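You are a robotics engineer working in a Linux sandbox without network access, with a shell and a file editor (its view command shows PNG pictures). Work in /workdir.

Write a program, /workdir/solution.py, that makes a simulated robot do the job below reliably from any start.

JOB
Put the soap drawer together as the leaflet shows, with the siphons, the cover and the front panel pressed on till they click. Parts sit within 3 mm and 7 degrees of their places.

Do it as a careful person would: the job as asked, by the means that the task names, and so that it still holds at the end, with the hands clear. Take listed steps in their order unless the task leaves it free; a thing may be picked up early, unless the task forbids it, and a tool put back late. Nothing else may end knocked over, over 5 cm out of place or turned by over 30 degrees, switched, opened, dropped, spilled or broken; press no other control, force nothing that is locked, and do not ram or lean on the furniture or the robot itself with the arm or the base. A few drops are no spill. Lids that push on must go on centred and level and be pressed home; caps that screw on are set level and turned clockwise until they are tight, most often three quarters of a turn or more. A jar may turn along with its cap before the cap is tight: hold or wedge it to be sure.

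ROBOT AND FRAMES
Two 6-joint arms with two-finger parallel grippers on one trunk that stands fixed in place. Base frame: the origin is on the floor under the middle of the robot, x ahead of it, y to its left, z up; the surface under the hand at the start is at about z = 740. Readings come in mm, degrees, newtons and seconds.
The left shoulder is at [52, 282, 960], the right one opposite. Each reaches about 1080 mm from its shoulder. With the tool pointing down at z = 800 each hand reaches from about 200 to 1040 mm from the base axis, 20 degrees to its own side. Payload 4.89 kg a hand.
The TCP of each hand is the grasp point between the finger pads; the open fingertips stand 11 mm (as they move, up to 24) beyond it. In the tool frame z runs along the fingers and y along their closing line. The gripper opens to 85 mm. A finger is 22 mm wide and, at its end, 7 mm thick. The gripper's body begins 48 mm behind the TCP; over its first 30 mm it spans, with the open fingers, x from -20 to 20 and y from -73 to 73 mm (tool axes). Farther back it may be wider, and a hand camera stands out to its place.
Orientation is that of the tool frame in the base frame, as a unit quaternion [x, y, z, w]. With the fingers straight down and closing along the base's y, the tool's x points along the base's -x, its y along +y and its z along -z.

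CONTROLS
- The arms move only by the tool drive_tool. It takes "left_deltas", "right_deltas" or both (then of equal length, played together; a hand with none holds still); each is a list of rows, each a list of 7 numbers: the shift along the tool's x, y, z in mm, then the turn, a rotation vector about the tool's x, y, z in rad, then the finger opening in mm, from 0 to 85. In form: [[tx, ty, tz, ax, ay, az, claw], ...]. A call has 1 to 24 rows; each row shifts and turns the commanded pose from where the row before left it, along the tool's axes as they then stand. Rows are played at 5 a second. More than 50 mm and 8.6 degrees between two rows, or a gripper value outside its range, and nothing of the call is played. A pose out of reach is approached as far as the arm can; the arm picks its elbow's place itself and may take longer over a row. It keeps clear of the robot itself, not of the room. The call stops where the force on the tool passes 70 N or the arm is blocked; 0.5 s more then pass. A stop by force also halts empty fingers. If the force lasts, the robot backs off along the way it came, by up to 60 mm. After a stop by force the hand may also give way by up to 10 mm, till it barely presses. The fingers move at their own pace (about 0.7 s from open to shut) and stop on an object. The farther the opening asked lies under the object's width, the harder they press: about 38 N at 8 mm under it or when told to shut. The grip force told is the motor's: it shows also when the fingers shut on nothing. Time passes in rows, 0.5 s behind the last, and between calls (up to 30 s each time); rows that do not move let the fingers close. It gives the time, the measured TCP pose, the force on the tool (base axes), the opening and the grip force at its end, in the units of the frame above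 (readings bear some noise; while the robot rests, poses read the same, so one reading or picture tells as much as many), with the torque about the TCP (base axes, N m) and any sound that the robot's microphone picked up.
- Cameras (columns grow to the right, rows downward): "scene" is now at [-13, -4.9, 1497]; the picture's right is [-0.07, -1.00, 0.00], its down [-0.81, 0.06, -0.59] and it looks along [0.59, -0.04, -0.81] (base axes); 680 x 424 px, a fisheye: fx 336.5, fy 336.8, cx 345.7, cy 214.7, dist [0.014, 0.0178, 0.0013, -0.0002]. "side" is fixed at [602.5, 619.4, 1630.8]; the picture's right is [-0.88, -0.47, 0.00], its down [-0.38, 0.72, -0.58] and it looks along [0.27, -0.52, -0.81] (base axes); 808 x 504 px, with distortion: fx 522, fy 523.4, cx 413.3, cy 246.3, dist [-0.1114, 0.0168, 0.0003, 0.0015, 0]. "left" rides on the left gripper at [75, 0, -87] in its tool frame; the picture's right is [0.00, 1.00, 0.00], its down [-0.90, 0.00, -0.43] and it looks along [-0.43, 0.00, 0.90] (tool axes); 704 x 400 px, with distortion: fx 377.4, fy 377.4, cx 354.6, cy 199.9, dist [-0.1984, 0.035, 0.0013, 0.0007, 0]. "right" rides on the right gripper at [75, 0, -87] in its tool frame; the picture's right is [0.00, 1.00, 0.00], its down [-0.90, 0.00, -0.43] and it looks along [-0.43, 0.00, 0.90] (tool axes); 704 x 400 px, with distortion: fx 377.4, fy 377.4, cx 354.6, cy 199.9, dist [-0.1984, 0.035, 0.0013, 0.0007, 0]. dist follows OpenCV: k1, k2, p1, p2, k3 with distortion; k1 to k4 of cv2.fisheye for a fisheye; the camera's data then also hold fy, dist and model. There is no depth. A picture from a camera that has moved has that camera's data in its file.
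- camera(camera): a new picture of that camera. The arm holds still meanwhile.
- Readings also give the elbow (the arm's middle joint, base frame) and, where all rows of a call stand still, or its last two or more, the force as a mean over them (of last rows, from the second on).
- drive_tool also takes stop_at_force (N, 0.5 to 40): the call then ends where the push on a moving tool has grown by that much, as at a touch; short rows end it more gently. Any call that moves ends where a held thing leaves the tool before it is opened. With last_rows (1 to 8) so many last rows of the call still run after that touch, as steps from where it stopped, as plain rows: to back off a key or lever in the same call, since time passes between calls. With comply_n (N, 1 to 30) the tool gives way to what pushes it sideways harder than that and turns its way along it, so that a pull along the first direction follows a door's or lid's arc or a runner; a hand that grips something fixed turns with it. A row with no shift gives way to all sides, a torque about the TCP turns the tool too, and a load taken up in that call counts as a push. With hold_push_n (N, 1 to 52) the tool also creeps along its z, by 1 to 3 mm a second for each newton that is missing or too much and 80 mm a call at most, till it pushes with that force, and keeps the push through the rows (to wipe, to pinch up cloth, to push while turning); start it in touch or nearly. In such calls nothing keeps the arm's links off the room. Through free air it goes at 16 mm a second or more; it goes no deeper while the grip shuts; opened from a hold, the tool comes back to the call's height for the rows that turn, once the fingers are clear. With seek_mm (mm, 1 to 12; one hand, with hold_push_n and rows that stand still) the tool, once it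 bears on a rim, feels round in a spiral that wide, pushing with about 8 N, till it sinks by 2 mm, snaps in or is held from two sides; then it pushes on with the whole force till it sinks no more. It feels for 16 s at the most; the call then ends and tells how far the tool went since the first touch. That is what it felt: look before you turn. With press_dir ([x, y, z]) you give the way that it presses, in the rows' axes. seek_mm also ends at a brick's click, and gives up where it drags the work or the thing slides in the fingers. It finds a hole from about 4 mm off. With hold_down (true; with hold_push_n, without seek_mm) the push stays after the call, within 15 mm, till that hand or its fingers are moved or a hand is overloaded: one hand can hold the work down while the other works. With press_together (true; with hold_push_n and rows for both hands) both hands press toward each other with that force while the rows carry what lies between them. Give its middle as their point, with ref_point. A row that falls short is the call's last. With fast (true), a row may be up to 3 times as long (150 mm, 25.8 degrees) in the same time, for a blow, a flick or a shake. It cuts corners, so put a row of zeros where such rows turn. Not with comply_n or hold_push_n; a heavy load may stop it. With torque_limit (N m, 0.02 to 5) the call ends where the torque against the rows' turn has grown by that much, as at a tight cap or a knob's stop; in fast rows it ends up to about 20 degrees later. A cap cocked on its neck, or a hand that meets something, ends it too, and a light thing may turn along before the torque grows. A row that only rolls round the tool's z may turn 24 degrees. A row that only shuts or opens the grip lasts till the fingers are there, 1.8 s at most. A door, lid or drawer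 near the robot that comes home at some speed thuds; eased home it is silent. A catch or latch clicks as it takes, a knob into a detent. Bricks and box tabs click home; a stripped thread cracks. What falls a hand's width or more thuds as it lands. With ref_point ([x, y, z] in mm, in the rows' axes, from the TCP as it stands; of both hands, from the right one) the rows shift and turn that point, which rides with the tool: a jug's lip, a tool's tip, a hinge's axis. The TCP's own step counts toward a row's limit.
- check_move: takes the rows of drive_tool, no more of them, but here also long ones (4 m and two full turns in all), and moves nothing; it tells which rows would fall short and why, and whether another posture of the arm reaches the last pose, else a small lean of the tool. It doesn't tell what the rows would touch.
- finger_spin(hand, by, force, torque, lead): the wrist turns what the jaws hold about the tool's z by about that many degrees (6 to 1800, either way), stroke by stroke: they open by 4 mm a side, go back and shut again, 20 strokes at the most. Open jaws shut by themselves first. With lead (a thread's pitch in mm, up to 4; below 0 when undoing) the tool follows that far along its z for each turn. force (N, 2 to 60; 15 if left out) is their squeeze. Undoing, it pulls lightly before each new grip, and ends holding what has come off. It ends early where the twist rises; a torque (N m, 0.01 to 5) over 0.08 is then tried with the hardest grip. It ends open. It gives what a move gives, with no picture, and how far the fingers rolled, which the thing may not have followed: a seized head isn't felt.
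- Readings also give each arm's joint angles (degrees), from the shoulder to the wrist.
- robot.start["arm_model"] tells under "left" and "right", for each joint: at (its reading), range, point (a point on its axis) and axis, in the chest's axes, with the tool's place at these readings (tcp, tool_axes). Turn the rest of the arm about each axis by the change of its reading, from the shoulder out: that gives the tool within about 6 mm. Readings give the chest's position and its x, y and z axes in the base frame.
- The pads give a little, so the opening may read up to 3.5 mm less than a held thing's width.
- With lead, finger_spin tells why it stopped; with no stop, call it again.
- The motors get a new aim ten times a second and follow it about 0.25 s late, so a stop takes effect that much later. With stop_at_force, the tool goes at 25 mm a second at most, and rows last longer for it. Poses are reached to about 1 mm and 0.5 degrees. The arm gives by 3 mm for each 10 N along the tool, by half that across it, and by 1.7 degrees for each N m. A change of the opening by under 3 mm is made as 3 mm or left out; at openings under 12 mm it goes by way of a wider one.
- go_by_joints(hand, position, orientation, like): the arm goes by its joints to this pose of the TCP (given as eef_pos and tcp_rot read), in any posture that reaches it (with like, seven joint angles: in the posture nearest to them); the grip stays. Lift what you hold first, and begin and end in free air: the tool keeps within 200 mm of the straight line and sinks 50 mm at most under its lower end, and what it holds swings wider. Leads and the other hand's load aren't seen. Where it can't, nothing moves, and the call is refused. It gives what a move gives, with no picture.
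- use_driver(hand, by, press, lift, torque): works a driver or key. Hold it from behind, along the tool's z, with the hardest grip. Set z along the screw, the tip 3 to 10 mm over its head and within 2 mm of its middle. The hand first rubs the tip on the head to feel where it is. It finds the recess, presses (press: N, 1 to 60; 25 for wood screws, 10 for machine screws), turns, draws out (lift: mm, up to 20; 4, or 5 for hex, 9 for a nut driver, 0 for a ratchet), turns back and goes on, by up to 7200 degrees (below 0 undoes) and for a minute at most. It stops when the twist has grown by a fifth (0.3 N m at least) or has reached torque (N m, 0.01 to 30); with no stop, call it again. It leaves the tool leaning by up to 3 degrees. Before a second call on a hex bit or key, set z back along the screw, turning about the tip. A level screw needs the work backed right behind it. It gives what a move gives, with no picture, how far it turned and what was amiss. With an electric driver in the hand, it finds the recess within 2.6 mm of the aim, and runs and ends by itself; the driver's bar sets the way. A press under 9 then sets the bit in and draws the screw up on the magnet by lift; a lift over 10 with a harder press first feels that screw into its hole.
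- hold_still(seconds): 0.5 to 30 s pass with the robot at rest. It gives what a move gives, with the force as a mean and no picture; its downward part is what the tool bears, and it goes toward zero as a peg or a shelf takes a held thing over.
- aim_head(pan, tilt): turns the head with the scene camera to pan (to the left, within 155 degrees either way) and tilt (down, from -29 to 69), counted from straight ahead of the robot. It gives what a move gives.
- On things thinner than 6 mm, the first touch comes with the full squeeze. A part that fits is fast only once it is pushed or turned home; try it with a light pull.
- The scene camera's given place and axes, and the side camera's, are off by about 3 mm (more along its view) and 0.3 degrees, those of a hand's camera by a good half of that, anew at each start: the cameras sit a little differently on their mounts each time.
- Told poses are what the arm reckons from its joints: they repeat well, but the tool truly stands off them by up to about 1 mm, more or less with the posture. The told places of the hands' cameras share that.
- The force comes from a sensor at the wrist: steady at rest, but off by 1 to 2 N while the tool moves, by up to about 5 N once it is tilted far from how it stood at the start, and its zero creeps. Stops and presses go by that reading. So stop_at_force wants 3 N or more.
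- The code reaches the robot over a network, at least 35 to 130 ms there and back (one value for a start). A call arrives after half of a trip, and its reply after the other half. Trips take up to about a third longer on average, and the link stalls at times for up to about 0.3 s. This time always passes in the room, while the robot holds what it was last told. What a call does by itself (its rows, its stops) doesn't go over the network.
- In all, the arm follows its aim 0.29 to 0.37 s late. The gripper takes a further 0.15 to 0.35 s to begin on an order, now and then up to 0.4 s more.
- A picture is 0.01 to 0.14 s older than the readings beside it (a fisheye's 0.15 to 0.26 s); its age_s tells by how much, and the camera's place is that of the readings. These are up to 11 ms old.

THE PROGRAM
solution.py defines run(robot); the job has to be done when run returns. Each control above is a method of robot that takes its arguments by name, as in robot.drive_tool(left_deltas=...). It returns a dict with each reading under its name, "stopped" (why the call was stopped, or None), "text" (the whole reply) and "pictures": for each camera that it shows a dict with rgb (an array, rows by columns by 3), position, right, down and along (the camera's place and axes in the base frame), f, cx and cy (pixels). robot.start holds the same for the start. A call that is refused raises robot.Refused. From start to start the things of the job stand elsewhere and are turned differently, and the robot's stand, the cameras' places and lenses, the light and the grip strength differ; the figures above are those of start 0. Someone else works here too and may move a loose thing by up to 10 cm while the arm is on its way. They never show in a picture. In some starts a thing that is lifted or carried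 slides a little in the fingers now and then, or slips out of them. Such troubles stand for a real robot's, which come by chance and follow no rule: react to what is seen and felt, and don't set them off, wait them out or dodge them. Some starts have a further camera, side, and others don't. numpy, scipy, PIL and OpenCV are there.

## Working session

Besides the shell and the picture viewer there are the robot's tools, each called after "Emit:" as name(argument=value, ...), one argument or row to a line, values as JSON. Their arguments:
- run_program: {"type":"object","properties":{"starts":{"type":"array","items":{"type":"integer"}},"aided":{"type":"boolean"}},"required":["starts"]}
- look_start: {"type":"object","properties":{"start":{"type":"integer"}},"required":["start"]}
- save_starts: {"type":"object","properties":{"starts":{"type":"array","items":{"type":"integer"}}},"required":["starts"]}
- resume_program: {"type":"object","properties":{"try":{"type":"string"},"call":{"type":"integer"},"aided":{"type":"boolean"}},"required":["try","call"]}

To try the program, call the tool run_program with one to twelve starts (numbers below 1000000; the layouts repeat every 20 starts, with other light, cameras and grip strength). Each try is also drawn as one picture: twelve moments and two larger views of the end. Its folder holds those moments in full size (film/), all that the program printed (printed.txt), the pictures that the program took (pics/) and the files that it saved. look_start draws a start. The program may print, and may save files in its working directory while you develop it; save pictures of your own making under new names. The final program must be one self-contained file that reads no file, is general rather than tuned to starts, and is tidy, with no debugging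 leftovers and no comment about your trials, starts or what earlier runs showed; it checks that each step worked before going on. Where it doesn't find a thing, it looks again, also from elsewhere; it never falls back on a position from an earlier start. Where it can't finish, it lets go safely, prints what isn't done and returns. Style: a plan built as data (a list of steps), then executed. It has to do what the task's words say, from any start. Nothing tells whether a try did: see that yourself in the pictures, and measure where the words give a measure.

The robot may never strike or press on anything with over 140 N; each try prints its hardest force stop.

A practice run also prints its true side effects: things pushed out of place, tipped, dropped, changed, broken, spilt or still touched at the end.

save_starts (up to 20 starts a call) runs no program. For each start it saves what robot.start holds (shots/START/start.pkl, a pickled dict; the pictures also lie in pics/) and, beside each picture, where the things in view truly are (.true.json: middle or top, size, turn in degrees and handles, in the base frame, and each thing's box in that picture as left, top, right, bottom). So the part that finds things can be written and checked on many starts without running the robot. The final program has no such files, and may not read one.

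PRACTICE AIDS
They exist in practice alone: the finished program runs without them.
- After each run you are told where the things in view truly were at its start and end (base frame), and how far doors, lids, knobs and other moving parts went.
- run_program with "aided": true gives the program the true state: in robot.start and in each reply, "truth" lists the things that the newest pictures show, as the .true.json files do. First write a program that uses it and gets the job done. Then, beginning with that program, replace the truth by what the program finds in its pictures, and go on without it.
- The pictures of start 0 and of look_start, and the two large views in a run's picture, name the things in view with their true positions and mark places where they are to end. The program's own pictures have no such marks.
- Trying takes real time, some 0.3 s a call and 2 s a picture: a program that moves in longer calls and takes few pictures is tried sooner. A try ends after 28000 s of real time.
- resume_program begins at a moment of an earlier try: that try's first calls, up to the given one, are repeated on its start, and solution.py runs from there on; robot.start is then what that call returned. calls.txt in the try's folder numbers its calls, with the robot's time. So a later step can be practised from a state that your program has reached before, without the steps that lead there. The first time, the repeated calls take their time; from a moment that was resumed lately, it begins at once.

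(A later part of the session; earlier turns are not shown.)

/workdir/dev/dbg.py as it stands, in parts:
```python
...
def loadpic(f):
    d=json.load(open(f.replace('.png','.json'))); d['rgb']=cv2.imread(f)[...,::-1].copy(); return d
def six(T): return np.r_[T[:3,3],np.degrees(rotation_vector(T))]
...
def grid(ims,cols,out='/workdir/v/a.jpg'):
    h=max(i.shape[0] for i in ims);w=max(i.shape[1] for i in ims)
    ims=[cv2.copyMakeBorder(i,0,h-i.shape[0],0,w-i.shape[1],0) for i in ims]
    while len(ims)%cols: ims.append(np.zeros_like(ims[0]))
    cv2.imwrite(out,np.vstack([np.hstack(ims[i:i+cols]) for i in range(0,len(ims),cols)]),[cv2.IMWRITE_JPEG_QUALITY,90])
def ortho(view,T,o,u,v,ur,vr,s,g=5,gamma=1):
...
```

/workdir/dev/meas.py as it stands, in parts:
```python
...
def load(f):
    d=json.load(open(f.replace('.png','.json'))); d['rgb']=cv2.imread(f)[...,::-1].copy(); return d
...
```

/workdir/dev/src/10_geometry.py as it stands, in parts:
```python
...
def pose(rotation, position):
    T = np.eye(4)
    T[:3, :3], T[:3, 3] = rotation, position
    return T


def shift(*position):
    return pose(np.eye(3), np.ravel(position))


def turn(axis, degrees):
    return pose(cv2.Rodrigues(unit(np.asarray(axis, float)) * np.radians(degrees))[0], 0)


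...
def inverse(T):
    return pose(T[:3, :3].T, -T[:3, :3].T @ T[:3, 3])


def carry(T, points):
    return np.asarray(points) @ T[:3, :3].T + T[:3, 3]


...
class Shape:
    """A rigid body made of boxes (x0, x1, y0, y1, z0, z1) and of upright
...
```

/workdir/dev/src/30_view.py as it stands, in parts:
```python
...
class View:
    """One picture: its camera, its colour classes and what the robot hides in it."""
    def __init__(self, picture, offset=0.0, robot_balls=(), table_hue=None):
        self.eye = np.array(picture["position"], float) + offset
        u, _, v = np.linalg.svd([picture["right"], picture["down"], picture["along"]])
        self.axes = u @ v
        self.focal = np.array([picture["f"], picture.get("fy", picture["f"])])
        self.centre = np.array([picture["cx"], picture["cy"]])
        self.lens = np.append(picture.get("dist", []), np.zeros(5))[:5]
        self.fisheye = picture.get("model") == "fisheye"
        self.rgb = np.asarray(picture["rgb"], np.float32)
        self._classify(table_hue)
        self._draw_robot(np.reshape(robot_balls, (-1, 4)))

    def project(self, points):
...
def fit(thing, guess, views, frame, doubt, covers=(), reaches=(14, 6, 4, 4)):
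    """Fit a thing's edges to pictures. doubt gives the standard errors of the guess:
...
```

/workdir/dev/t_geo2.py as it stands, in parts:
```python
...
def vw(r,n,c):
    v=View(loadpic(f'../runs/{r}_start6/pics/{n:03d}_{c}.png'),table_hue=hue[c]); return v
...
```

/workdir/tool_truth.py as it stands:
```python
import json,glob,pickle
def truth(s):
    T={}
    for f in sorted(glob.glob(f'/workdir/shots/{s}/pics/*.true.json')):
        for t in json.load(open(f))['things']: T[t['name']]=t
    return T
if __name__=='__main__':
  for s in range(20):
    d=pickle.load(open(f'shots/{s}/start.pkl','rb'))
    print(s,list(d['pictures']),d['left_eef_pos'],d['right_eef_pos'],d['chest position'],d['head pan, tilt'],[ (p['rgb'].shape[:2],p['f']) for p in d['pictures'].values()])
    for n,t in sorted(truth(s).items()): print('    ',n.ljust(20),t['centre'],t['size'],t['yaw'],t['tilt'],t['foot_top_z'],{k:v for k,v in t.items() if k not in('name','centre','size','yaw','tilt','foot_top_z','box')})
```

View /workdir/v/a.jpg

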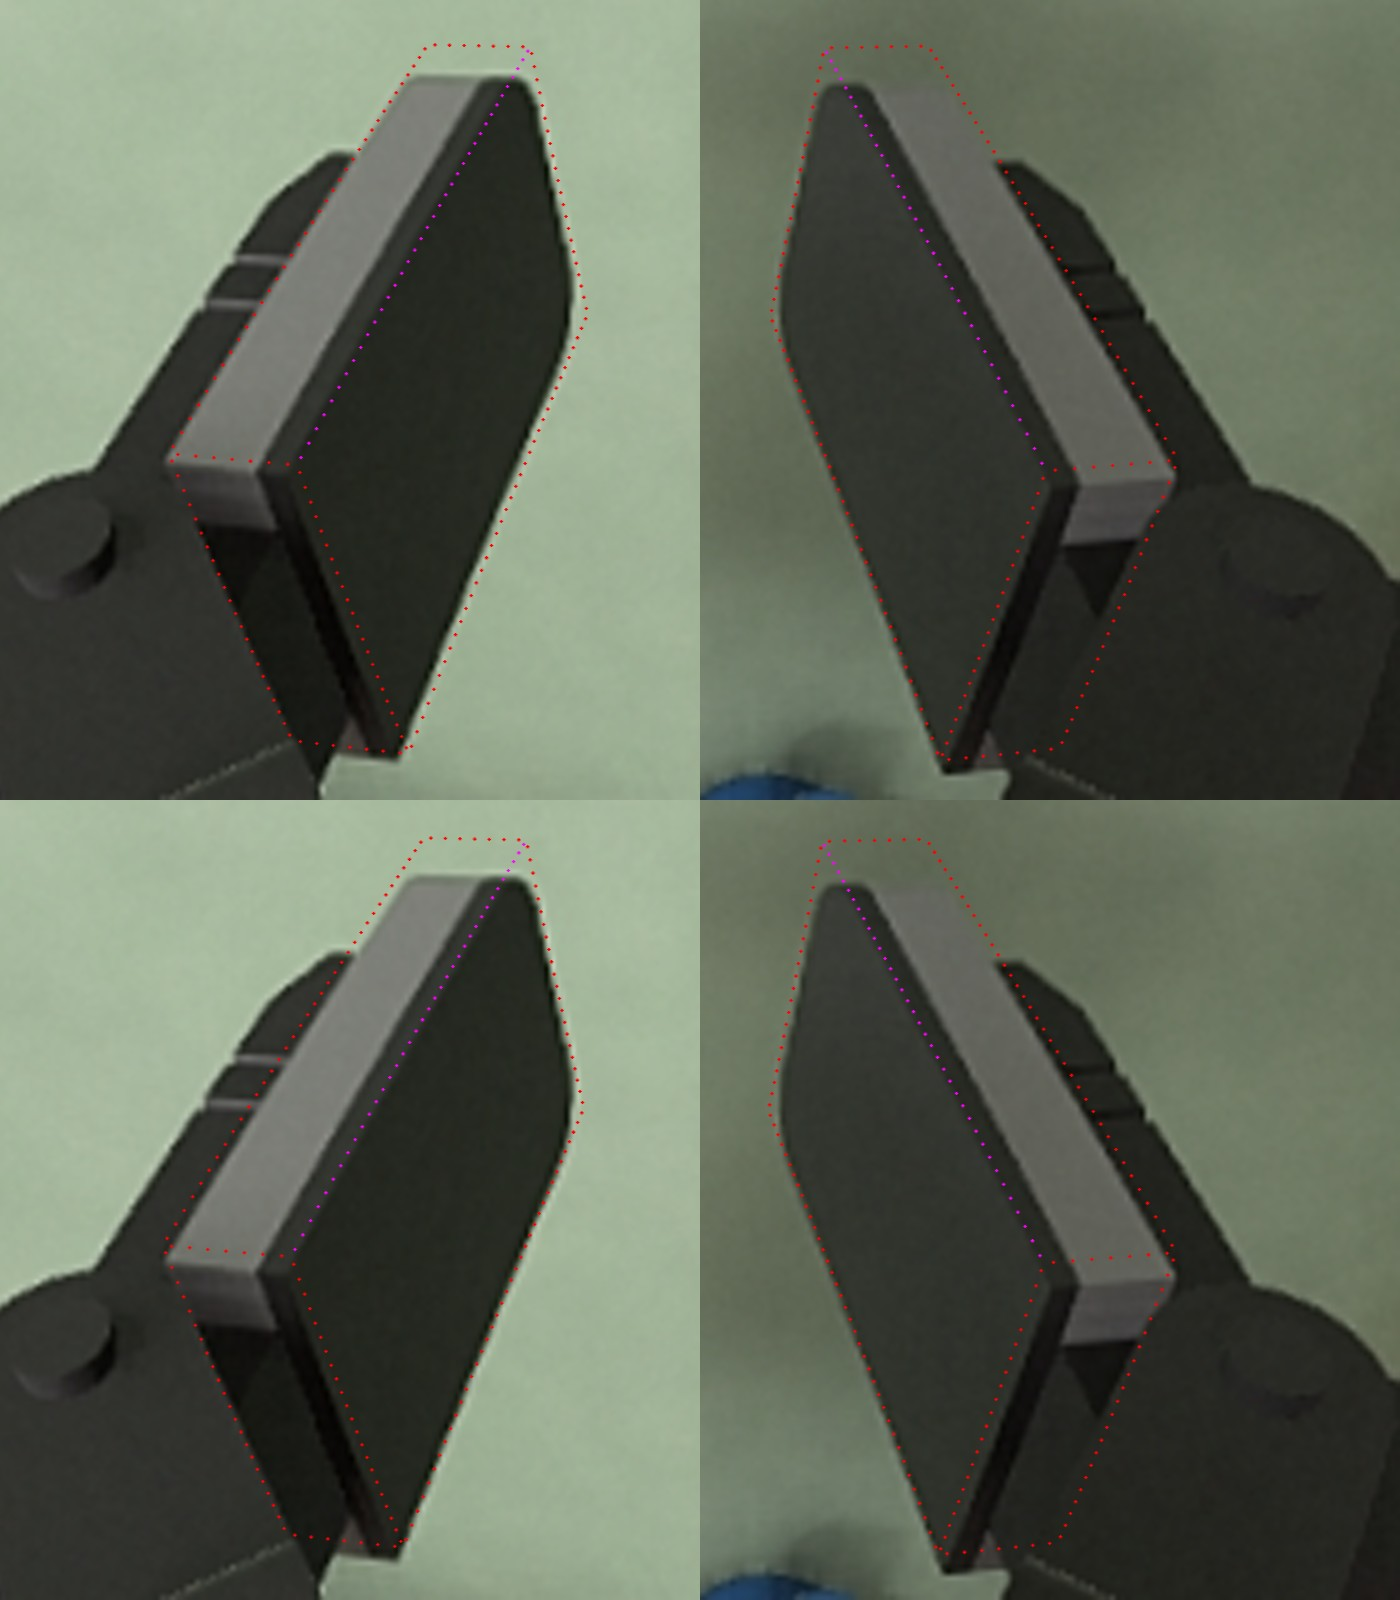

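```bash
cd /workdir/dev && cat > t_cam.py <<'E'
for f in ['src/10_geometry.py','src/30_view.py','dbg.py']: exec(open(f).read())
from types import SimpleNamespace as NS
g=42.7
fing=NS(shape=Shape([(-11,11,g,g+6.6,-28,8.3),(-11,11,-g-6.6,-g,-28,8.3)],step=1),shading=0,bright_top=False,tint=-np.ones(3)/3)
for s in range(20):
  st=pickle.load(open(f'../shots/{s}/start.pkl','rb'))
  for h in('left','right'):
    p=st['pictures'][h]; R=Rotation.from_quat(st[h+'_tcp_rot']).as_matrix(); T=pose(R,st[h+'_eef_pos'])
    F=fit(fing,T,[View(p)],T,[2,2,2,.01,.01,.01])
    print(s,h,R.T@(np.array(p['position'])-st[h+'_eef_pos']),st[h+'_finger_gap'],six(inverse(T)@F.pose)[:3],round(F.support,2),end='   ')
  print()
print({k:v for k,v in p.items() if k!='rgb'})
E
python3 t_cam.py; head -30 ../runs/003_start6/calls.txt | cut -c1-200; cat ../runs/003_start6/pics/029_left.json; grep -n "470. 200. 800" ../runs/003_start6/printed.txt | head -2;  cat ../runs/003_start6/pics/000_left.json; cat ../shots/6/pics/000_left.json; cat ../start0/pics/000_left.json
```

```text
0 left [ 74.8  -0.7 -89. ] 85.1 [-0.47 -2.24  0.23] 0.58   0 right [ 76.03   0.12 -87.25] 85.1 [ 1.11 -0.46  0.21] 0.65   
1 left [ 75.9   0.  -88.3] 85.3 [-1.09  0.12  3.61] 0.6   1 right [ 74.67   0.35 -87.05] 85.3 [0.75 1.47 3.62] 0.6   
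2 left [ 75.8  -0.4 -88.1] 85.1 [ 1.16 -0.47 -0.13] 0.56   2 right [ 74.7   0.7 -87.5] 85.1 [ 0.03  1.12 -1.17] 0.65   
3 left [ 74.6   -0.65 -88.  ] 85.2 [ 1.37 -2.59  0.41] 0.39   3 right [ 75.7   0.2 -87.3] 85.2 [ 1.12 -1.83  0.64] 0.62   
4 left [ 74.92  -0.9  -88.35] 85.1 [-2.45 -1.31  1.87] 0.61   4 right [ 75.83   0.3  -87.15] 85.1 [-1.39 -1.59  5.82] 0.58   
5 left [ 74.1  -0.5 -88. ] 85.1 [-0.06 -1.58  0.22] 0.6   5 right [ 75.83  -0.03 -87.45] 85.1 [ 0.51 -0.81  4.31] 0.61   
6 left [ 74.4  -0.2 -88.3] 85.2 [-0.62 -2.05  0.67] 0.56   6 right [ 75.3  -0.6 -87.3] 85.2 [-1.58 -1.41  2.93] 0.6   
7 left [ 75.3   -1.35 -88.6 ] 85.3 [ 0.01 -1.73  2.29] 0.56   7 right [ 75.53   0.7  -87.25] 85.3 [ 2.09  0.91 -0.36] 0.66   
8 left [ 75.7  -0.9 -88.5] 85.2 [ 0.61 -1.64 -0.34] 0.56   8 right [ 75.7    0.85 -86.9 ] 85.2 [1.95 0.8  1.7 ] 0.61   
9 left [ 75.7    0.32 -87.8 ] 85.1 [ 0.24 -1.55  4.82] 0.55   9 right [ 74.6   0.5 -87.5] 85.1 [ 0.22 -0.61  5.  ] 0.6   
10 left [ 74.62  -0.88 -88.45] 85.2 [0.52 0.68 3.26] 0.57   10 right [ 76.    0.2 -87.1] 85.2 [-0.55  0.12  7.09] 0.57   
11 left [ 74.4    1.18 -88.6 ] 85.3 [-0.36  1.69  0.55] 0.57   11 right [ 74.6   -1.17 -87.4 ] 85.3 [ 0.1  -2.88  1.09] 0.59   
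12 left [ 74.9   1.3 -88.4] 85.2 [ 0.27  2.19 -0.19] 0.54   12 right [ 74.3  -0.7 -87.1] 85.2 [-2.03 -1.12  7.  ] 0.55   
13 left [ 75.6   0.7 -88.1] 85.1 [-0.13  0.28  0.7 ] 0.6   13 right [ 74.3  -0.1 -87.5] 85.1 [ 0.45  0.63 -0.97] 0.62   
14 left [ 75.93   0.32 -88.25] 85.2 [ 1.32 -0.06  2.1 ] 0.57   14 right [ 74.4   0.6 -87.2] 85.2 [-2.11  0.12  8.44] 0.56   
15 left [ 75.2  -0.8 -87.9] 85.2 [-1.69 -0.54  5.18] 0.54   15 right [ 75.8   0.2 -87.2] 85.2 [-0.09 -0.02  5.1 ] 0.55   
16 left [ 76.2   0.9 -88.6] 85.3 [-0.62 -2.07  2.81] 0.5   16 right [ 74.3   0.3 -87.4] 85.3 [-1.62  0.67  2.76] 0.56   
17 left [ 74.22  -0.48 -88.15] 85.0 [-1.99 -2.19 -0.76] 0.61   17 right [ 75.32  -0.88 -87.35] 85.0 [ 4.07 -1.78 -1.56] 0.68   
18 left [ 75.4  -0.9 -88.2] 85.3 [ 1.24 -1.15  2.05] 0.57   18 right [ 75.4    0.42 -87.1 ] 85.3 [ 2.34  1.51 -0.59] 0.64   
19 left [ 74.2   0.8 -88.2] 85.3 [-0.97  2.14  4.82] 0.51   19 right [ 75.1  -0.5 -87.2] 85.3 [-0.35 -0.47  3.76] 0.62   
{'position': array([ 582.8, -178.1, 1082.9]), 'right': array([0., 1., 0.]), 'down': array([ 0.9 , -0.  ,  0.43]), 'along': array([ 0.43,  0.  , -0.9 ]), 'f': 377.4, 'cx': 354.6, 'cy': 199.9, 'fy': 377.4, 'dist': array([-0.2 ,  0.04,  0.  ,  0.  ,  0.  ]), 'model': 'radial', 'age_s': 0.03}
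1 2.3 s drive_tool
2 3.3 s drive_tool
3 4.1 s drive_tool
4 5.0 s drive_tool
5 5.8 s drive_tool
6 6.7 s drive_tool
7 7.5 s drive_tool
8 8.4 s drive_tool
9 9.2 s drive_tool
10 10.1 s drive_tool
11 11.1 s drive_tool
12 11.9 s drive_tool
13 12.8 s drive_tool
14 13.6 s drive_tool
15 14.5 s drive_tool
16 15.3 s drive_tool
17 16.2 s drive_tool
18 17.0 s drive_tool
19 17.9 s drive_tool
20 18.7 s drive_tool
21 19.6 s drive_tool
22 20.6 s drive_tool
23 24.8 s drive_tool
24 25.8 s drive_tool
25 25.9 s camera
26 27.3 s drive_tool
27 28.2 s drive_tool
28 31.0 s drive_tool
29 31.9 s drive_tool
30 31.9 s camera
{"position": [395.4, 199.7, 887.8], "right": [0.0, 1.0, -0.0007], "down": [0.902, 0.0003, 0.4318], "along": [0.4318, -0.0006, -0.902], "f": 377.4, "cx": 354.6, "cy": 199.9, "fy": 377.4, "dist": [-0.1984, 0.035, 0.0013, 0.0007, 0], "model": "radial", "age_s": 0.034}23:left go [470. 200. 800.] err [-0.4 -0.2 -0.1] [ 0.   -0.11  0.  ] [11.5, 17.1, 0.0, 128.7, 145.9, 90.0, 11.5] [ 0.3 -0.3 -1. ]
26:left go [470. 200. 800.] err [-0.7  0.4 -0.4] [ 0.   -0.11  0.  ] [11.4, 17.1, 0.0, 128.8, 146.0, 90.0, 11.4] [-0.5  0.1 -1. ]
{"position": [594.1, 409.4, 1090.1], "right": [-0.0002, 1.0, -0.0004], "down": [0.9022, 0.0003, 0.4314], "along": [0.4314, -0.0003, -0.9022], "f": 377.4, "cx": 354.6, "cy": 199.9, "fy": 377.4, "dist": [-0.1984, 0.035, 0.0013, 0.0007, 0], "model": "radial", "age_s": 0.041}{"position": [594.1, 409.4, 1090.1], "right": [-0.0002, 1.0, -0.0004], "down": [0.9022, 0.0003, 0.4314], "along": [0.4314, -0.0003, -0.9022], "f": 377.4, "cx": 354.6, "cy": 199.9, "fy": 377.4, "dist": [-0.1984, 0.035, 0.0013, 0.0007, 0], "model": "radial", "age_s": 0.041}{"position": [422.4, 258.4, 1155.7], "right": [0.0021, 1.0, 0.0004], "down": [0.9026, -0.0021, 0.4303], "along": [0.4303, -0.0006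, -0.9026], "f": 377.4, "cx": 354.6, "cy": 199.9, "fy": 377.4, "dist": [-0.1984, 0.035, 0.0013, 0.0007, 0], "model": "radial", "age_s": 0.082}
```

```bash
cd /workdir/dev && cat > t_fing2.py <<'E'
for f in ['src/10_geometry.py','src/30_view.py','dbg.py']: exec(open(f).read())
from types import SimpleNamespace as NS
def tool_of(v):
    A=np.array([[0,1,0],[-.9029,0,-.4299],[-.4299,0,.9029]])
    R=v.axes.T@A; return pose(R,v.eye-R@[75,0,-87])
hue=View(loadpic('../runs/002_start6/pics/000_left.png')).table_hue
v=View(loadpic(f'../runs/003_start6/pics/029_left.png'),table_hue=hue); T=tool_of(v)@shift(.05,-1.59,.5)
G=ndimage.gaussian_gradient_magnitude(v.rgb[...,1],1.0)
def lines(w,g,tip,t,dx,dy):
    L=[]
    for s in(-1,1):
        for a,b in(((w,g+1,tip),(w,g+t-1,tip)),((w-2,g,tip),(2-w,g,tip)),((-w,g,tip-2),(-w,g,-24)),((w,g+t,tip-1),(w,g+t,tip-7))):
            L.append(np.linspace(a,b,30)*[1,s,1]+[dx,dy,0])
    return np.vstack(L)
from scipy.optimize import minimize
f=lambda x:-ndimage.map_coordinates(G,v.project(carry(T,lines(*x)))[:,::-1].T,order=3).mean()
best=min((minimize(f,np.array([11,42.8,8.3,6.6,0,0])+np.random.randn(6)*.3,method='Nelder-Mead') for i in range(6)),key=lambda r:r.fun); print(best.x,best.fun)
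w,g,tip,t=best.x[:4]
sh=Shape([(-w,w,g,g+t,-28,tip),(-w,w,-g-t,-g,-28,tip)],step=1)
p=sh.points; sh.edges=sh.edges[(p[:,2]>0)|((p[:,0]<0)&(p[:,2]>-25))]
fing=NS(shape=sh,shading=0,bright_top=False,tint=-np.array([0,1.,0]))
for s in range(20,40):
  d=glob.glob(f'../runs/00[45]_start{s}')[0]
  for h in('left','right'):
    for fn in sorted(glob.glob(f'{d}/pics/*_{h}.png'))[:2]:
      v=View(loadpic(fn)); T=tool_of(v)
      F=fit(fing,T,[v],T,[2,2,2,.01,.01,.01],reaches=(20,12,6,4))
      print(s,h,six(inverse(T)@F.pose)[:3],round(F.support,2),end='   ')
  print()
E
python3 t_fing2.py
```

```text
[ 9.67 42.13  9.02  3.11 -0.05 -0.2 ] -32.980411529541016
20 left [ 0.73 -0.45  0.29] 0.97   20 left [ 0.7  -0.48  0.34] 0.97   20 right [ 1.66  0.56 -1.81] 0.97   20 right [ 1.67  0.55 -1.82] 0.97   
21 left [-1.91 -0.26  4.62] 0.97   21 left [-1.93 -0.25  4.72] 0.98   21 right [-0.79  1.03  2.22] 0.97   21 right [-0.8   1.02  2.25] 0.95   
22 left [-0.58  0.72  2.64] 0.97   22 left [-0.59  0.74  2.64] 0.97   22 right [-1.9  -0.98  1.68] 0.97   22 right [-1.94 -0.98  1.7 ] 0.96   
23 left [-0.4   0.12  0.61] 0.97   23 left [-0.43  0.12  0.61] 0.98   23 right [ 0.88 -1.45 -1.82] 0.97   23 right [ 0.85 -1.44 -1.79] 0.95   
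24 left [ 1.82 -1.13  0.86] 0.97   24 left [ 1.8  -1.12  0.98] 0.96   24 right [-1.76  0.12  1.95] 0.98   24 right [-1.75  0.12  1.96] 0.97   
25 left [-0.48  0.02 -1.38] 0.97   25 left [-0.54  0.02 -1.32] 0.95   25 right [-1.79 -1.29  5.75] 0.97   25 right [-1.8  -1.3   5.76] 0.98   
26 left [-0.49  0.61  1.41] 0.97   26 left [-0.54  0.58  1.46] 0.97   26 right [-0.74 -0.32  0.24] 0.97   26 right [-0.73 -0.31  0.22] 0.97   
27 left [ 0.2   0.51 -1.61] 0.97   27 left [ 0.19  0.51 -1.58] 0.97   27 right [-0.04  0.46  2.23] 0.98   27 right [-0.05  0.46  2.25] 0.97   
28 left [ 2.27 -1.89  1.49] 0.97   28 left [ 2.23 -1.88  1.63] 0.97   28 right [ 0.87 -1.76 -0.32] 0.96   28 right [ 0.86 -1.74 -0.37] 0.91   
29 left [ 1.96 -1.52 -2.66] 0.97   29 left [ 1.96 -1.51 -2.63] 0.97   29 right [ 1.3   0.95 -0.01] 0.97   29 right [ 1.29  0.96 -0.02] 0.97   
30 left [ 0.49 -1.94  0.71] 0.98   30 left [ 0.47 -1.94  0.75] 0.97   30 right [-0.31 -0.61  2.28] 0.98   30 right [-0.32 -0.62  2.3 ] 0.98   
31 left [-0.34  0.94 -1.33] 0.96   31 left [-0.33  0.94 -1.31] 0.97   31 right [ 2.15 -0.66 -0.66] 0.97   31 right [ 2.12 -0.66 -0.57] 0.97   
32 left [-0.35  0.63  0.69] 0.98   32 left [-0.34  0.64  0.7 ] 0.98   32 right [0.04 0.57 0.43] 0.97   32 right [0.05 0.57 0.43] 0.97   
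33 left [ 0.44 -1.8  -1.67] 0.96   33 left [ 0.43 -1.81 -1.64] 0.97   33 right [-0.27 -0.15  2.87] 0.98   33 right [-0.28 -0.16  2.88] 0.97   
34 left [-1.41 -1.36 -0.55] 0.97   34 left [-1.43 -1.36 -0.53] 0.97   34 right [ 1.56  0.92 -1.32] 0.97   34 right [ 1.55  0.93 -1.3 ] 0.97   
35 left [-2.89 -0.15  4.93] 0.98   35 left [-2.9  -0.15  4.95] 0.98   35 right [-1.15  0.8   6.19] 0.97   35 right [-1.18  0.8   6.23] 0.98   
36 left [ 0.13 -0.51  2.1 ] 0.97   36 left [ 0.11 -0.53  2.14] 0.97   36 right [ 1.68 -0.75 -0.53] 0.97   36 right [ 1.66 -0.74 -0.52] 0.97   
37 left [-0.06  0.86 -1.97] 0.97   37 left [-0.09  0.84 -1.96] 0.97   37 right [-0.17  0.95  1.45] 0.97   37 right [-0.18  0.94  1.44] 0.97   
38 left [-1.37 -2.07  1.08] 0.98   38 left [-1.37 -2.1   1.05] 0.97   38 right [ 0.52 -1.08  2.57] 0.98   38 right [ 0.5  -1.07  2.59] 0.98   
39 left [ 0.62 -0.77 -0.78] 0.96   39 left [ 0.58 -0.79 -0.73] 0.97   39 right [-0.85  0.59  0.93] 0.98   39 right [-0.86  0.58  0.92] 0.97   
```

```bash
cd /workdir/dev && cat >> t_fing2.py <<'E'
from tool_truth import truth
w=2.5
D=NS(shape=Shape([(-110,110,-56,56,0,2.5),(-110,110,-56,-56+w,0,55),(-110,110,56-w,56,0,55),(-110,-110+w,-56,56,0,55),(110-w,110,-56,56,0,55),(-110,110,-1.25,1.25,0,55),(-11.25,-8.75,0,56,0,55)],step=3),shading=1,bright_top=True,tint=np.array([1,-2,1.]))
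print('#')
for s in range(20,40):
  d=glob.glob(f'../runs/00[45]_start{s}')[0]; t=truth(s%20)['soap drawer']; T0=shift(*t['centre'][:2],740)@turn(Z,t['yaw'])@shift(-4,0,0)
  for h in('left','right'):
    fn=sorted(glob.glob(f'{d}/pics/*_{h}.png'))[1]
    v=View(loadpic(fn)); T=tool_of(v)
    F=fit(fing,T,[v],T,[2,2,2,.01,.01,.01],reaches=(20,12,6,4)); off=T[:3,3]-F.pose[:3,3]
    G=fit(D,T0,[v],T0,[8,8,8,.1,.1,1]); e=G.pose[:3,3]-T0[:3,3]
    print(s,h,e,e+off,round(G.support,2),end='   ')
  print()
E
python3 t_fing2.py | sed -n '/#/,$p'
```

```text
#
20 left [-0.14 -0.85 -0.35] [ 0.44 -0.37 -0.11] 0.98   20 right [-2.3   1.96  0.02] [-1.13  1.41 -2.04] 0.8   
21 left [ 1.67 -0.66 -3.39] [ 0.4  -0.4   1.64] 0.74   21 right [ 0.66  2.31 -2.24] [0.08 1.29 0.15] 0.91   
22 left [ 0.46 -0.34 -4.25] [ 0.16 -1.09 -1.52] 0.86   22 right [ 0.93  0.45 -1.48] [-0.86  1.43  0.57] 0.92   
23 left [-0.42 -2.87  0.01] [-0.92 -2.99  0.72] 1.0   23 right [-0.96 -2.2   0.63] [-0.61 -0.75 -1.26] 0.99   
24 left [-0.01 -3.83  1.57] [ 1.75 -2.7   2.26] 0.9   24 right [ 1.78 -1.48 -2.39] [ 0.22 -1.59 -0.12] 0.95   
25 left [ 0.57 -0.35  1.51] [-0.37 -0.37  0.33] 0.98   25 right [-0.08 -2.24 -7.21] [-1.03 -0.93 -1.18] 0.99   
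26 left [ 0.55 -0.04 -1.46] [ 0.09 -0.63  0.1 ] 0.99   26 right [ 0.44  0.33 -1.69] [-0.42  0.64 -1.31] 0.98   
27 left [-3.65  1.25  0.33] [-3.91  0.74 -1.23] 0.92   27 right [-1.59  1.79 -3.1 ] [-1.42  1.34 -0.84] 0.89   
28 left [-3.16 -3.27 -0.32] [-0.84 -1.39  0.93] 0.74   28 right [-1.5  -3.76  0.15] [-0.89 -2.01 -0.34] 0.84   
29 left [-2.43 -3.34  1.63] [-1.12 -1.83 -1.27] 0.99   29 right [-0.98  0.8  -0.75] [ 0.11 -0.16 -0.97] 0.98   
30 left [-0.51 -2.27 -1.44] [-0.09 -0.33 -0.74] 0.93   30 right [-1.53 -0.96 -3.71] [-1.62 -0.34 -1.36] 0.59   
31 left [ 0.58 -0.47  3.11] [-0.15 -1.42  1.9 ] 0.87   31 right [-3.57  0.49  0.41] [-1.75  1.15 -0.5 ] 0.88   
32 left [ 1.08 -1.31 -1.3 ] [ 0.69 -1.96 -0.52] 0.99   32 right [-0.29 -0.07 -0.74] [-0.34 -0.65 -0.29] 1.0   
33 left [-0.38 -1.58  2.34] [-0.43  0.24  0.68] 0.95   33 right [ 0.64  1.03 -3.17] [ 0.69  1.19 -0.25] 0.85   
34 left [ 0.42 -3.43  0.46] [-1.25 -2.06  0.22] 0.95   34 right [-0.98  1.92  1.14] [ 0.16  0.99 -0.38] 0.9   
35 left [ 3.2  -3.31 -4.44] [ 1.02 -3.14  0.98] 0.92   35 right [ 0.37 -0.77 -7.17] [ 0.11 -1.54 -0.78] 1.0   
36 left [ 0.68 -1.67 -2.41] [ 0.99 -1.14 -0.29] 0.9   36 right [-1.49 -2.56  0.21] [-0.11 -1.82 -0.57] 1.0   
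37 left [ 1.6  -0.73  1.8 ] [ 0.99 -1.57 -0.1 ] 0.85   37 right [-0.3   1.18 -2.41] [-0.4   0.23 -0.93] 0.73   
38 left [ 0.86 -4.84 -0.96] [-0.49 -2.74  0.35] 0.95   38 right [-3.36 -0.13 -3.32] [-2.58  0.95 -0.82] 0.98   
39 left [ 0.69 -1.34  1.85] [ 0.96 -0.55  1.06] 0.99   39 right [ 1.47  0.67 -0.84] [0.6  0.09 0.25] 0.89   
```

```bash
cd /workdir && head -24 runs/003_start6/printed.txt | cut -c1-150; python3 - <<'E'
import pickle
d=pickle.load(open('/workdir/shots/6/start.pkl','rb'))
print(d['arm_model']['left']); print(d['arm_model']['right']); print(d['text'][:600]); print(list(d))
from tool_truth import truth
for s in range(20):
    t=truth(s); d=pickle.load(open(f'/workdir/shots/{s}/start.pkl','rb'))
    print(s,d['chest position'],*[f"{n.split()[0][:4]}{n.split()[-1][:2]}:{int(t[n]['centre'][0])},{int(t[n]['centre'][1])},{int(t[n]['yaw'])},{int(t[n]['tilt'])}" for n in ('soap drawer','liquid flap','softener siphon','bleach siphon','siphon cover','drawer front panel') if n in t])
E
```

```text
left go [480. 250. 850.] err [-0.5 -0.4  0. ] [ 0.11 -0.11  0.  ] [5.0, 9.0, 0.0, 128.3, 137.3, 90.1, 4.9] [ 0.5 -0.2  0.1]
still [-0.5 -0.2  0.1] [0. 0. 0.] 3.3 [ 0.8  0.1 -0.2] [0.58, 0.2, -0.1]
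still [-0.5 -0.2  0.1] [0. 0. 0.] 4.1 [ 0.6  0.3 -0.1] [0.61, 0.18, -0.11]
corr [-0.5 -0.2  0.1] [0. 0. 0.] 5.0 [0.6 0.1 0.1] None
corr [ 0.3 -0.2 -0.1] [0. 0. 0.] 5.8 [ 0.1  0.  -0.2] None
corr [ 0.3 -0.3 -0.1] [0. 0. 0.] 6.7 [0.  0.1 0.1] None
corr [-0.5  0.7  0.1] [0. 0. 0.] 7.5 [ 0.5 -0.5  0.3] None
blind5 [-0.4  0.7  0.1] [0. 0. 0.] 8.4 [ 0.3 -0.6 -0.1] None
blind5 [-0.5  0.9 -0.2] [0. 0. 0.] 9.2 [-0.3 -0.4 -0.1] None
blind5 [-0.4  0.5 -0.2] [0. 0. 0.] 10.1 [-0.5 -0.2  0.1] None
left go [470. 200. 830.] err [ 0.5  0.  -0.1] [0.11 0.   0.  ] [11.5, 13.1, 0.0, 127.3, 140.3, 90.1, 11.5] [-0.3  0.4  0.1]
still [ 0.5  0.  -0.1] [0. 0. 0.] 11.9 [-0.4  0.4 -0.2] [-0.3, 0.45, -0.29]
still [ 0.5  0.  -0.1] [0. 0. 0.] 12.8 [-0.5  0.6 -0.3] [-0.32, 0.47, -0.3]
corr [ 0.5  0.  -0.1] [0. 0. 0.] 13.6 [-0.4  0.5 -0.2] None
corr [-0.7  0.1  0.2] [0. 0. 0.] 14.5 [-0.2  0.4  0.1] None
corr [0.3 0.2 0.1] [0. 0. 0.] 15.3 [-0.2  0.1  0.3] None
corr [0.3 0.2 0.1] [0. 0. 0.] 16.2 [0.2 0.3 0.1] None
blind5 [-0.2  0.  -0.1] [0. 0. 0.] 17.0 [-0.2 -0.2  0.2] None
blind5 [-0.4  0.  -0.5] [0. 0. 0.] 17.9 [-0.1 -0.2  0.1] None
blind5 [-0.2 -0.2  0.5] [0. 0. 0.] 18.7 [-0.2 -0.6  0.7] None
left go [470. 200. 775.] err [-0.1 -0.1 -0.9] [0. 0. 0.] [11.5, 20.9, 0.0, 129.4, 150.3, 90.0, 11.5] [-0.3  0.2  0. ]
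touch 85 85.2 [470.1 199.6 751. ] [ 0.2  0.1 -0.1] stopped in row 18 (left hand): the force on the tool changed by as much as was asked; the commanded
left go [470. 200. 800.] err [-0.4 -0.2 -0.1] [ 0.   -0.11  0.  ] [11.5, 17.1, 0.0, 128.7, 145.9, 90.0, 11.5] [ 0.3 -0.3 -1. ]
left go [470. 200. 775.] err [ 0.   0.5 -0.2] [0. 0. 0.] [11.4, 20.8, 0.0, 129.5, 150.3, 90.0, 11.4] [ 0.7 -0.3  0.3]
{'at': [-11.73, 16.61, 0.0, 91.72, 108.33, 89.99, -11.75], 'range': [[-170.0, 170.0], [-95.0, 112.0], [0.0, 0.0], [2.0, 164.0], [-66.0, 273.0], [-170.0, 170.0], [-175.0, 175.0]], 'point': [[60.0, 420.0, 0.0], [88.1, 284.9, 0.0], [88.1, 284.9, 0.0], [180.4, 437.8, 407.3], [544.7, 513.5, 284.0], [570.5, 389.1, 284.0], [668.4, 409.5, 184.0]], 'axis': [[0.0, 0.0, -1.0], [-0.2033, 0.9791, 0.0], [0.0, 0.0, 0.0], [-0.2033, 0.9791, 0.0], [0.2033, -0.9791, 0.0], [0.9791, 0.2033, 0.0], [0.0, 0.0001, 1.0]], 'slides': [False, False, False, False, False, False, False], 'tcp': [668.4, 409.4, 41.9], 'tool_axes': [[-1.0, 0.0003, 0.0], [0.0003, 1.0, -0.0001], [0.0, -0.0001, -1.0]]}
{'at': [12.65, 19.92, 0.0, 85.93, 105.84, 89.96, 12.65], 'range': [[-170.0, 170.0], [-95.0, 112.0], [0.0, 0.0], [2.0, 164.0], [-66.0, 273.0], [-170.0, 170.0], [-175.0, 175.0]], 'point': [[60.0, -420.0, 0.0], [29.8, -285.4, 0.0], [29.8, -285.4, 0.0], [199.7, -381.5, 399.6], [567.7, -298.8, 292.5], [539.9, -174.9, 292.5], [637.4, -152.9, 192.5]], 'axis': [[0.0, 0.0, 1.0], [-0.2191, 0.9757, 0.0], [0.0, 0.0, 0.0], [-0.2191, 0.9757, 0.0], [0.2191, -0.9757, 0.0], [-0.9757, -0.2191, 0.0001], [-0.0003, 0.0007, -1.0]], 'slides': [False, False, False, False, False, False, False], 'tcp': [637.4, -152.8, 50.5], 'tool_axes': [[-1.0, -0.0001, 0.0003], [-0.0001, 1.0, 0.0007], [-0.0003, 0.0007, -1.0]]}
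time_s: 0.0
left_eef_pos: [668.5, 409.6, 1001.8]
left_tcp_rot: [0.0, 1.0, 0.0, 0.0]
left_force: [0.0, 0.0, 0.0]
left_torque: [0.0, 0.0, 0.0]
left_finger_gap: 85.2
left_gripper_force: 0.0
left_joint angles: [-11.7, 16.6, 0.0, 91.7, 108.3, 90.0, -11.7]
left_elbow: [180.0, 438.0, 1367.0]
right_eef_pos: [637.4, -153.0, 1010.5]
right_tcp_rot: [0.0, 1.0, 0.0, 0.0]
right_force: [0.0, 0.0, 0.0]
right_torque: [0.0, 0.0, 0.0]
right_finger_gap: 85.2
right_gripper_force: 0.0
right_joint angles: [12.7, 19.9, 0.0, 85.9, 105.8, 90.0, 12.6]
right_elbow: [200.0, -381.0, 1360.2]
chest position: [0.1, 0.1, 960.0
['stopped', 'text', 'time_s', 'left_eef_pos', 'left_tcp_rot', 'left_force', 'left_torque', 'left_finger_gap', 'left_gripper_force', 'left_joint angles', 'left_elbow', 'right_eef_pos', 'right_tcp_rot', 'right_force', 'right_torque', 'right_finger_gap', 'right_gripper_force', 'right_joint angles', 'right_elbow', 'chest position', 'chest axes', 'head pan, tilt', 'pictures', 'arm_model']
0 [0.1, -0.0, 960.0] soapdr:821,133,-120,0 liqufl:993,284,-62,0 softsi:801,322,174,78 bleasi:865,453,171,75 siphco:916,-168,139,0 drawpa:750,-111,-143,90
1 [0.0, -0.0, 960.1] soapdr:765,-34,151,0 liqufl:900,162,-98,0 softsi:733,126,149,78 bleasi:881,246,151,75 siphco:828,-387,-61,0 drawpa:714,-345,-164,0
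2 [0.1, 0.2, 959.9] soapdr:832,-125,-72,0 liqufl:880,132,-80,0 softsi:731,52,-79,78 bleasi:711,150,-9,75 siphco:944,-455,-75,0 drawpa:786,-382,140,0
3 [0.1, 0.1, 959.9] soapdr:643,-23,-90,0 liqufl:798,196,-60,0 softsi:769,43,16,78 bleasi:788,99,-9,75 siphco:800,-237,-42,0 drawpa:578,-289,-164,0
4 [-0.1, 0.0, 959.8] soapdr:740,-100,63,0 liqufl:918,75,-84,0 softsi:769,129,77,78 bleasi:842,268,56,75 siphco:936,-303,-69,0 drawpa:842,-353,-176,0
5 [0.0, 0.1, 959.9] soapdr:675,88,10,0 liqufl:805,245,-72,0 softsi:637,253,162,78 bleasi:563,299,-85,0 siphco:689,-140,-149,0 drawpa:570,-92,-168,0
6 [0.1, 0.1, 960.0] soapdr:702,104,-123,0 liqufl:716,304,-104,0 softsi:610,275,-8,78 bleasi:559,367,-90,0 siphco:704,-182,32,0 drawpa:566,-220,-143,0
7 [0.0, 0.0, 960.2] soapdr:638,-40,84,0 liqufl:740,170,-75,0 softsi:616,195,-78,0 bleasi:701,311,-112,75 siphco:821,-270,-167,0 drawpa:599,-254,158,0
8 [-0.1, -0.0, 959.9] soapdr:795,-64,8,0 liqufl:756,81,-124,0 softsi:801,182,-83,0 bleasi:839,242,-37,75 siphco:854,-310,-111,0 drawpa:700,-282,42,90
9 [0.1, 0.0, 959.9] soapdr:677,-101,163,0 liqufl:733,55,-104,0 softsi:606,121,-102,0 bleasi:587,180,-145,75 siphco:847,-319,-74,0 drawpa:740,-308,-153,0
10 [0.1, -0.1, 959.9] soapdr:836,58,-146,0 liqufl:931,295,-85,0 softsi:845,239,72,78 bleasi:760,332,112,75 siphco:870,-133,79,0 drawpa:755,-202,16,90
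11 [-0.0, 0.2, 960.1] soapdr:808,-60,-107,0 liqufl:830,175,-96,0 softsi:651,44,-54,78 bleasi:732,276,-88,0 siphco:977,-350,-81,0 drawpa:752,-367,168,0
12 [0.1, 0.0, 959.9] soapdr:644,10,-27,0 liqufl:756,197,-88,0 softsi:662,174,-64,78 bleasi:643,389,10,75 siphco:676,-287,-94,0 drawpa:604,-198,174,0
13 [0.1, -0.0, 960.0] soapdr:755,92,-161,0 liqufl:876,283,-107,0 softsi:762,239,-42,78 bleasi:604,331,-133,75 siphco:764,-316,137,0 drawpa:605,-138,168,0
14 [-0.2, 0.1, 959.9] soapdr:742,25,13,0 liqufl:798,185,-118,0 softsi:625,179,159,78 bleasi:849,335,-154,75 siphco:761,-207,-102,0 drawpa:637,-188,16,90
15 [0.1, -0.1, 960.0] soapdr:761,-133,15,0 liqufl:895,64,-58,0 softsi:653,109,177,78 bleasi:621,265,-63,0 siphco:985,-332,-32,0 drawpa:705,-311,176,0
16 [-0.0, -0.0, 959.6] soapdr:709,-15,114,0 liqufl:866,144,-96,0 softsi:640,166,-97,0 bleasi:824,260,-82,0 siphco:873,-280,10,0 drawpa:603,-231,-56,90
17 [-0.0, -0.1, 960.1] soapdr:853,94,-93,0 liqufl:903,311,-109,0 softsi:764,300,-154,78 bleasi:698,447,37,75 siphco:835,-163,-108,0 drawpa:697,-78,-30,90
18 [-0.1, 0.1, 960.0] soapdr:717,24,-100,0 liqufl:889,255,-113,0 softsi:764,213,-74,0 bleasi:639,202,-82,0 siphco:813,-277,-72,0 drawpa:678,-251,-16,90
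19 [-0.2, -0.1, 959.8] soapdr:789,152,96,0 liqufl:807,337,-91,0 softsi:658,273,-112,0 bleasi:599,449,-46,75 siphco:768,-107,8,0 drawpa:578,41,155,90
```

```bash
cd /workdir/dev && sed -i 's/self.centre = np.array(\[picture\["cx"\], picture\["cy"\]\])/self.centre = np.array([picture["cx"], picture["cy"]]) - 0.5/' src/30_view.py && sed -i 's/shift(.05,-1.59,.5)/shift(-.05,-1.45,.0)/' t_fing2.py && python3 t_fing.py | sed -n 11p; python3 t_fing2.py > /tmp/o.txt; head -1 /tmp/o.txt; python3 - <<'E'
import re,numpy as np
L=open('/tmp/o.txt').read().split('#')
f=lambda s:np.array([[float(x) for x in m.split()] for m in re.findall(r'\[([^\]]*)\]',s)[0:] if len(m.split())==3])
a=f(L[0]);b=f(L[1]); print(a.mean(0),a.std(0),b[0::2].mean(0),b[1::2].mean(0),b[1::2].std(0))
E
cat > t_geo4.py <<'E'
__name__='x'
exec(open('t_geo2.py').read())
v=vw('002',76,'right'); P=fit(panel,FT[4][0][1],[v],FT[4][0][1],[3,3,3,.2,.2,.5]).pose
ims=[ortho(v,P,[12,0,0],Y,Z,(-80,80),(-5,75),5,g=10)]
T=shift(716,304,746)@turn(Z,-104)
v=vw('002',60,'left'); ims.append(ortho(v,T,[-1.5,0,0],Y,Z,(-30,30),(5,70),9))
v=vw('002',56,'left'); ims.append(ortho(v,T,[0,0,50],X,Y,(-20,20),(-30,30),9))
v=vw('002',67,'left'); ims.append(ortho(v,T,[0,-11,0],X,Z,(-20,20),(5,70),9))
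grid(ims,2)
E
python3 t_geo4.py >/dev/null
```

```text
[705.54 107.03 740.85   0.23   1.28   0.12]
[ 9.63 42.01  9.17  3.11  0.14 -0.18] -32.895301818847656
[ 0.0605   -0.12775   0.347375] [1.22426192 0.96409151 2.09995163] [ 0.33125 -0.29375 -0.86225] [ 0.447   -0.16325 -0.5165 ] [1.06293979 1.28691567 0.87644609]
```

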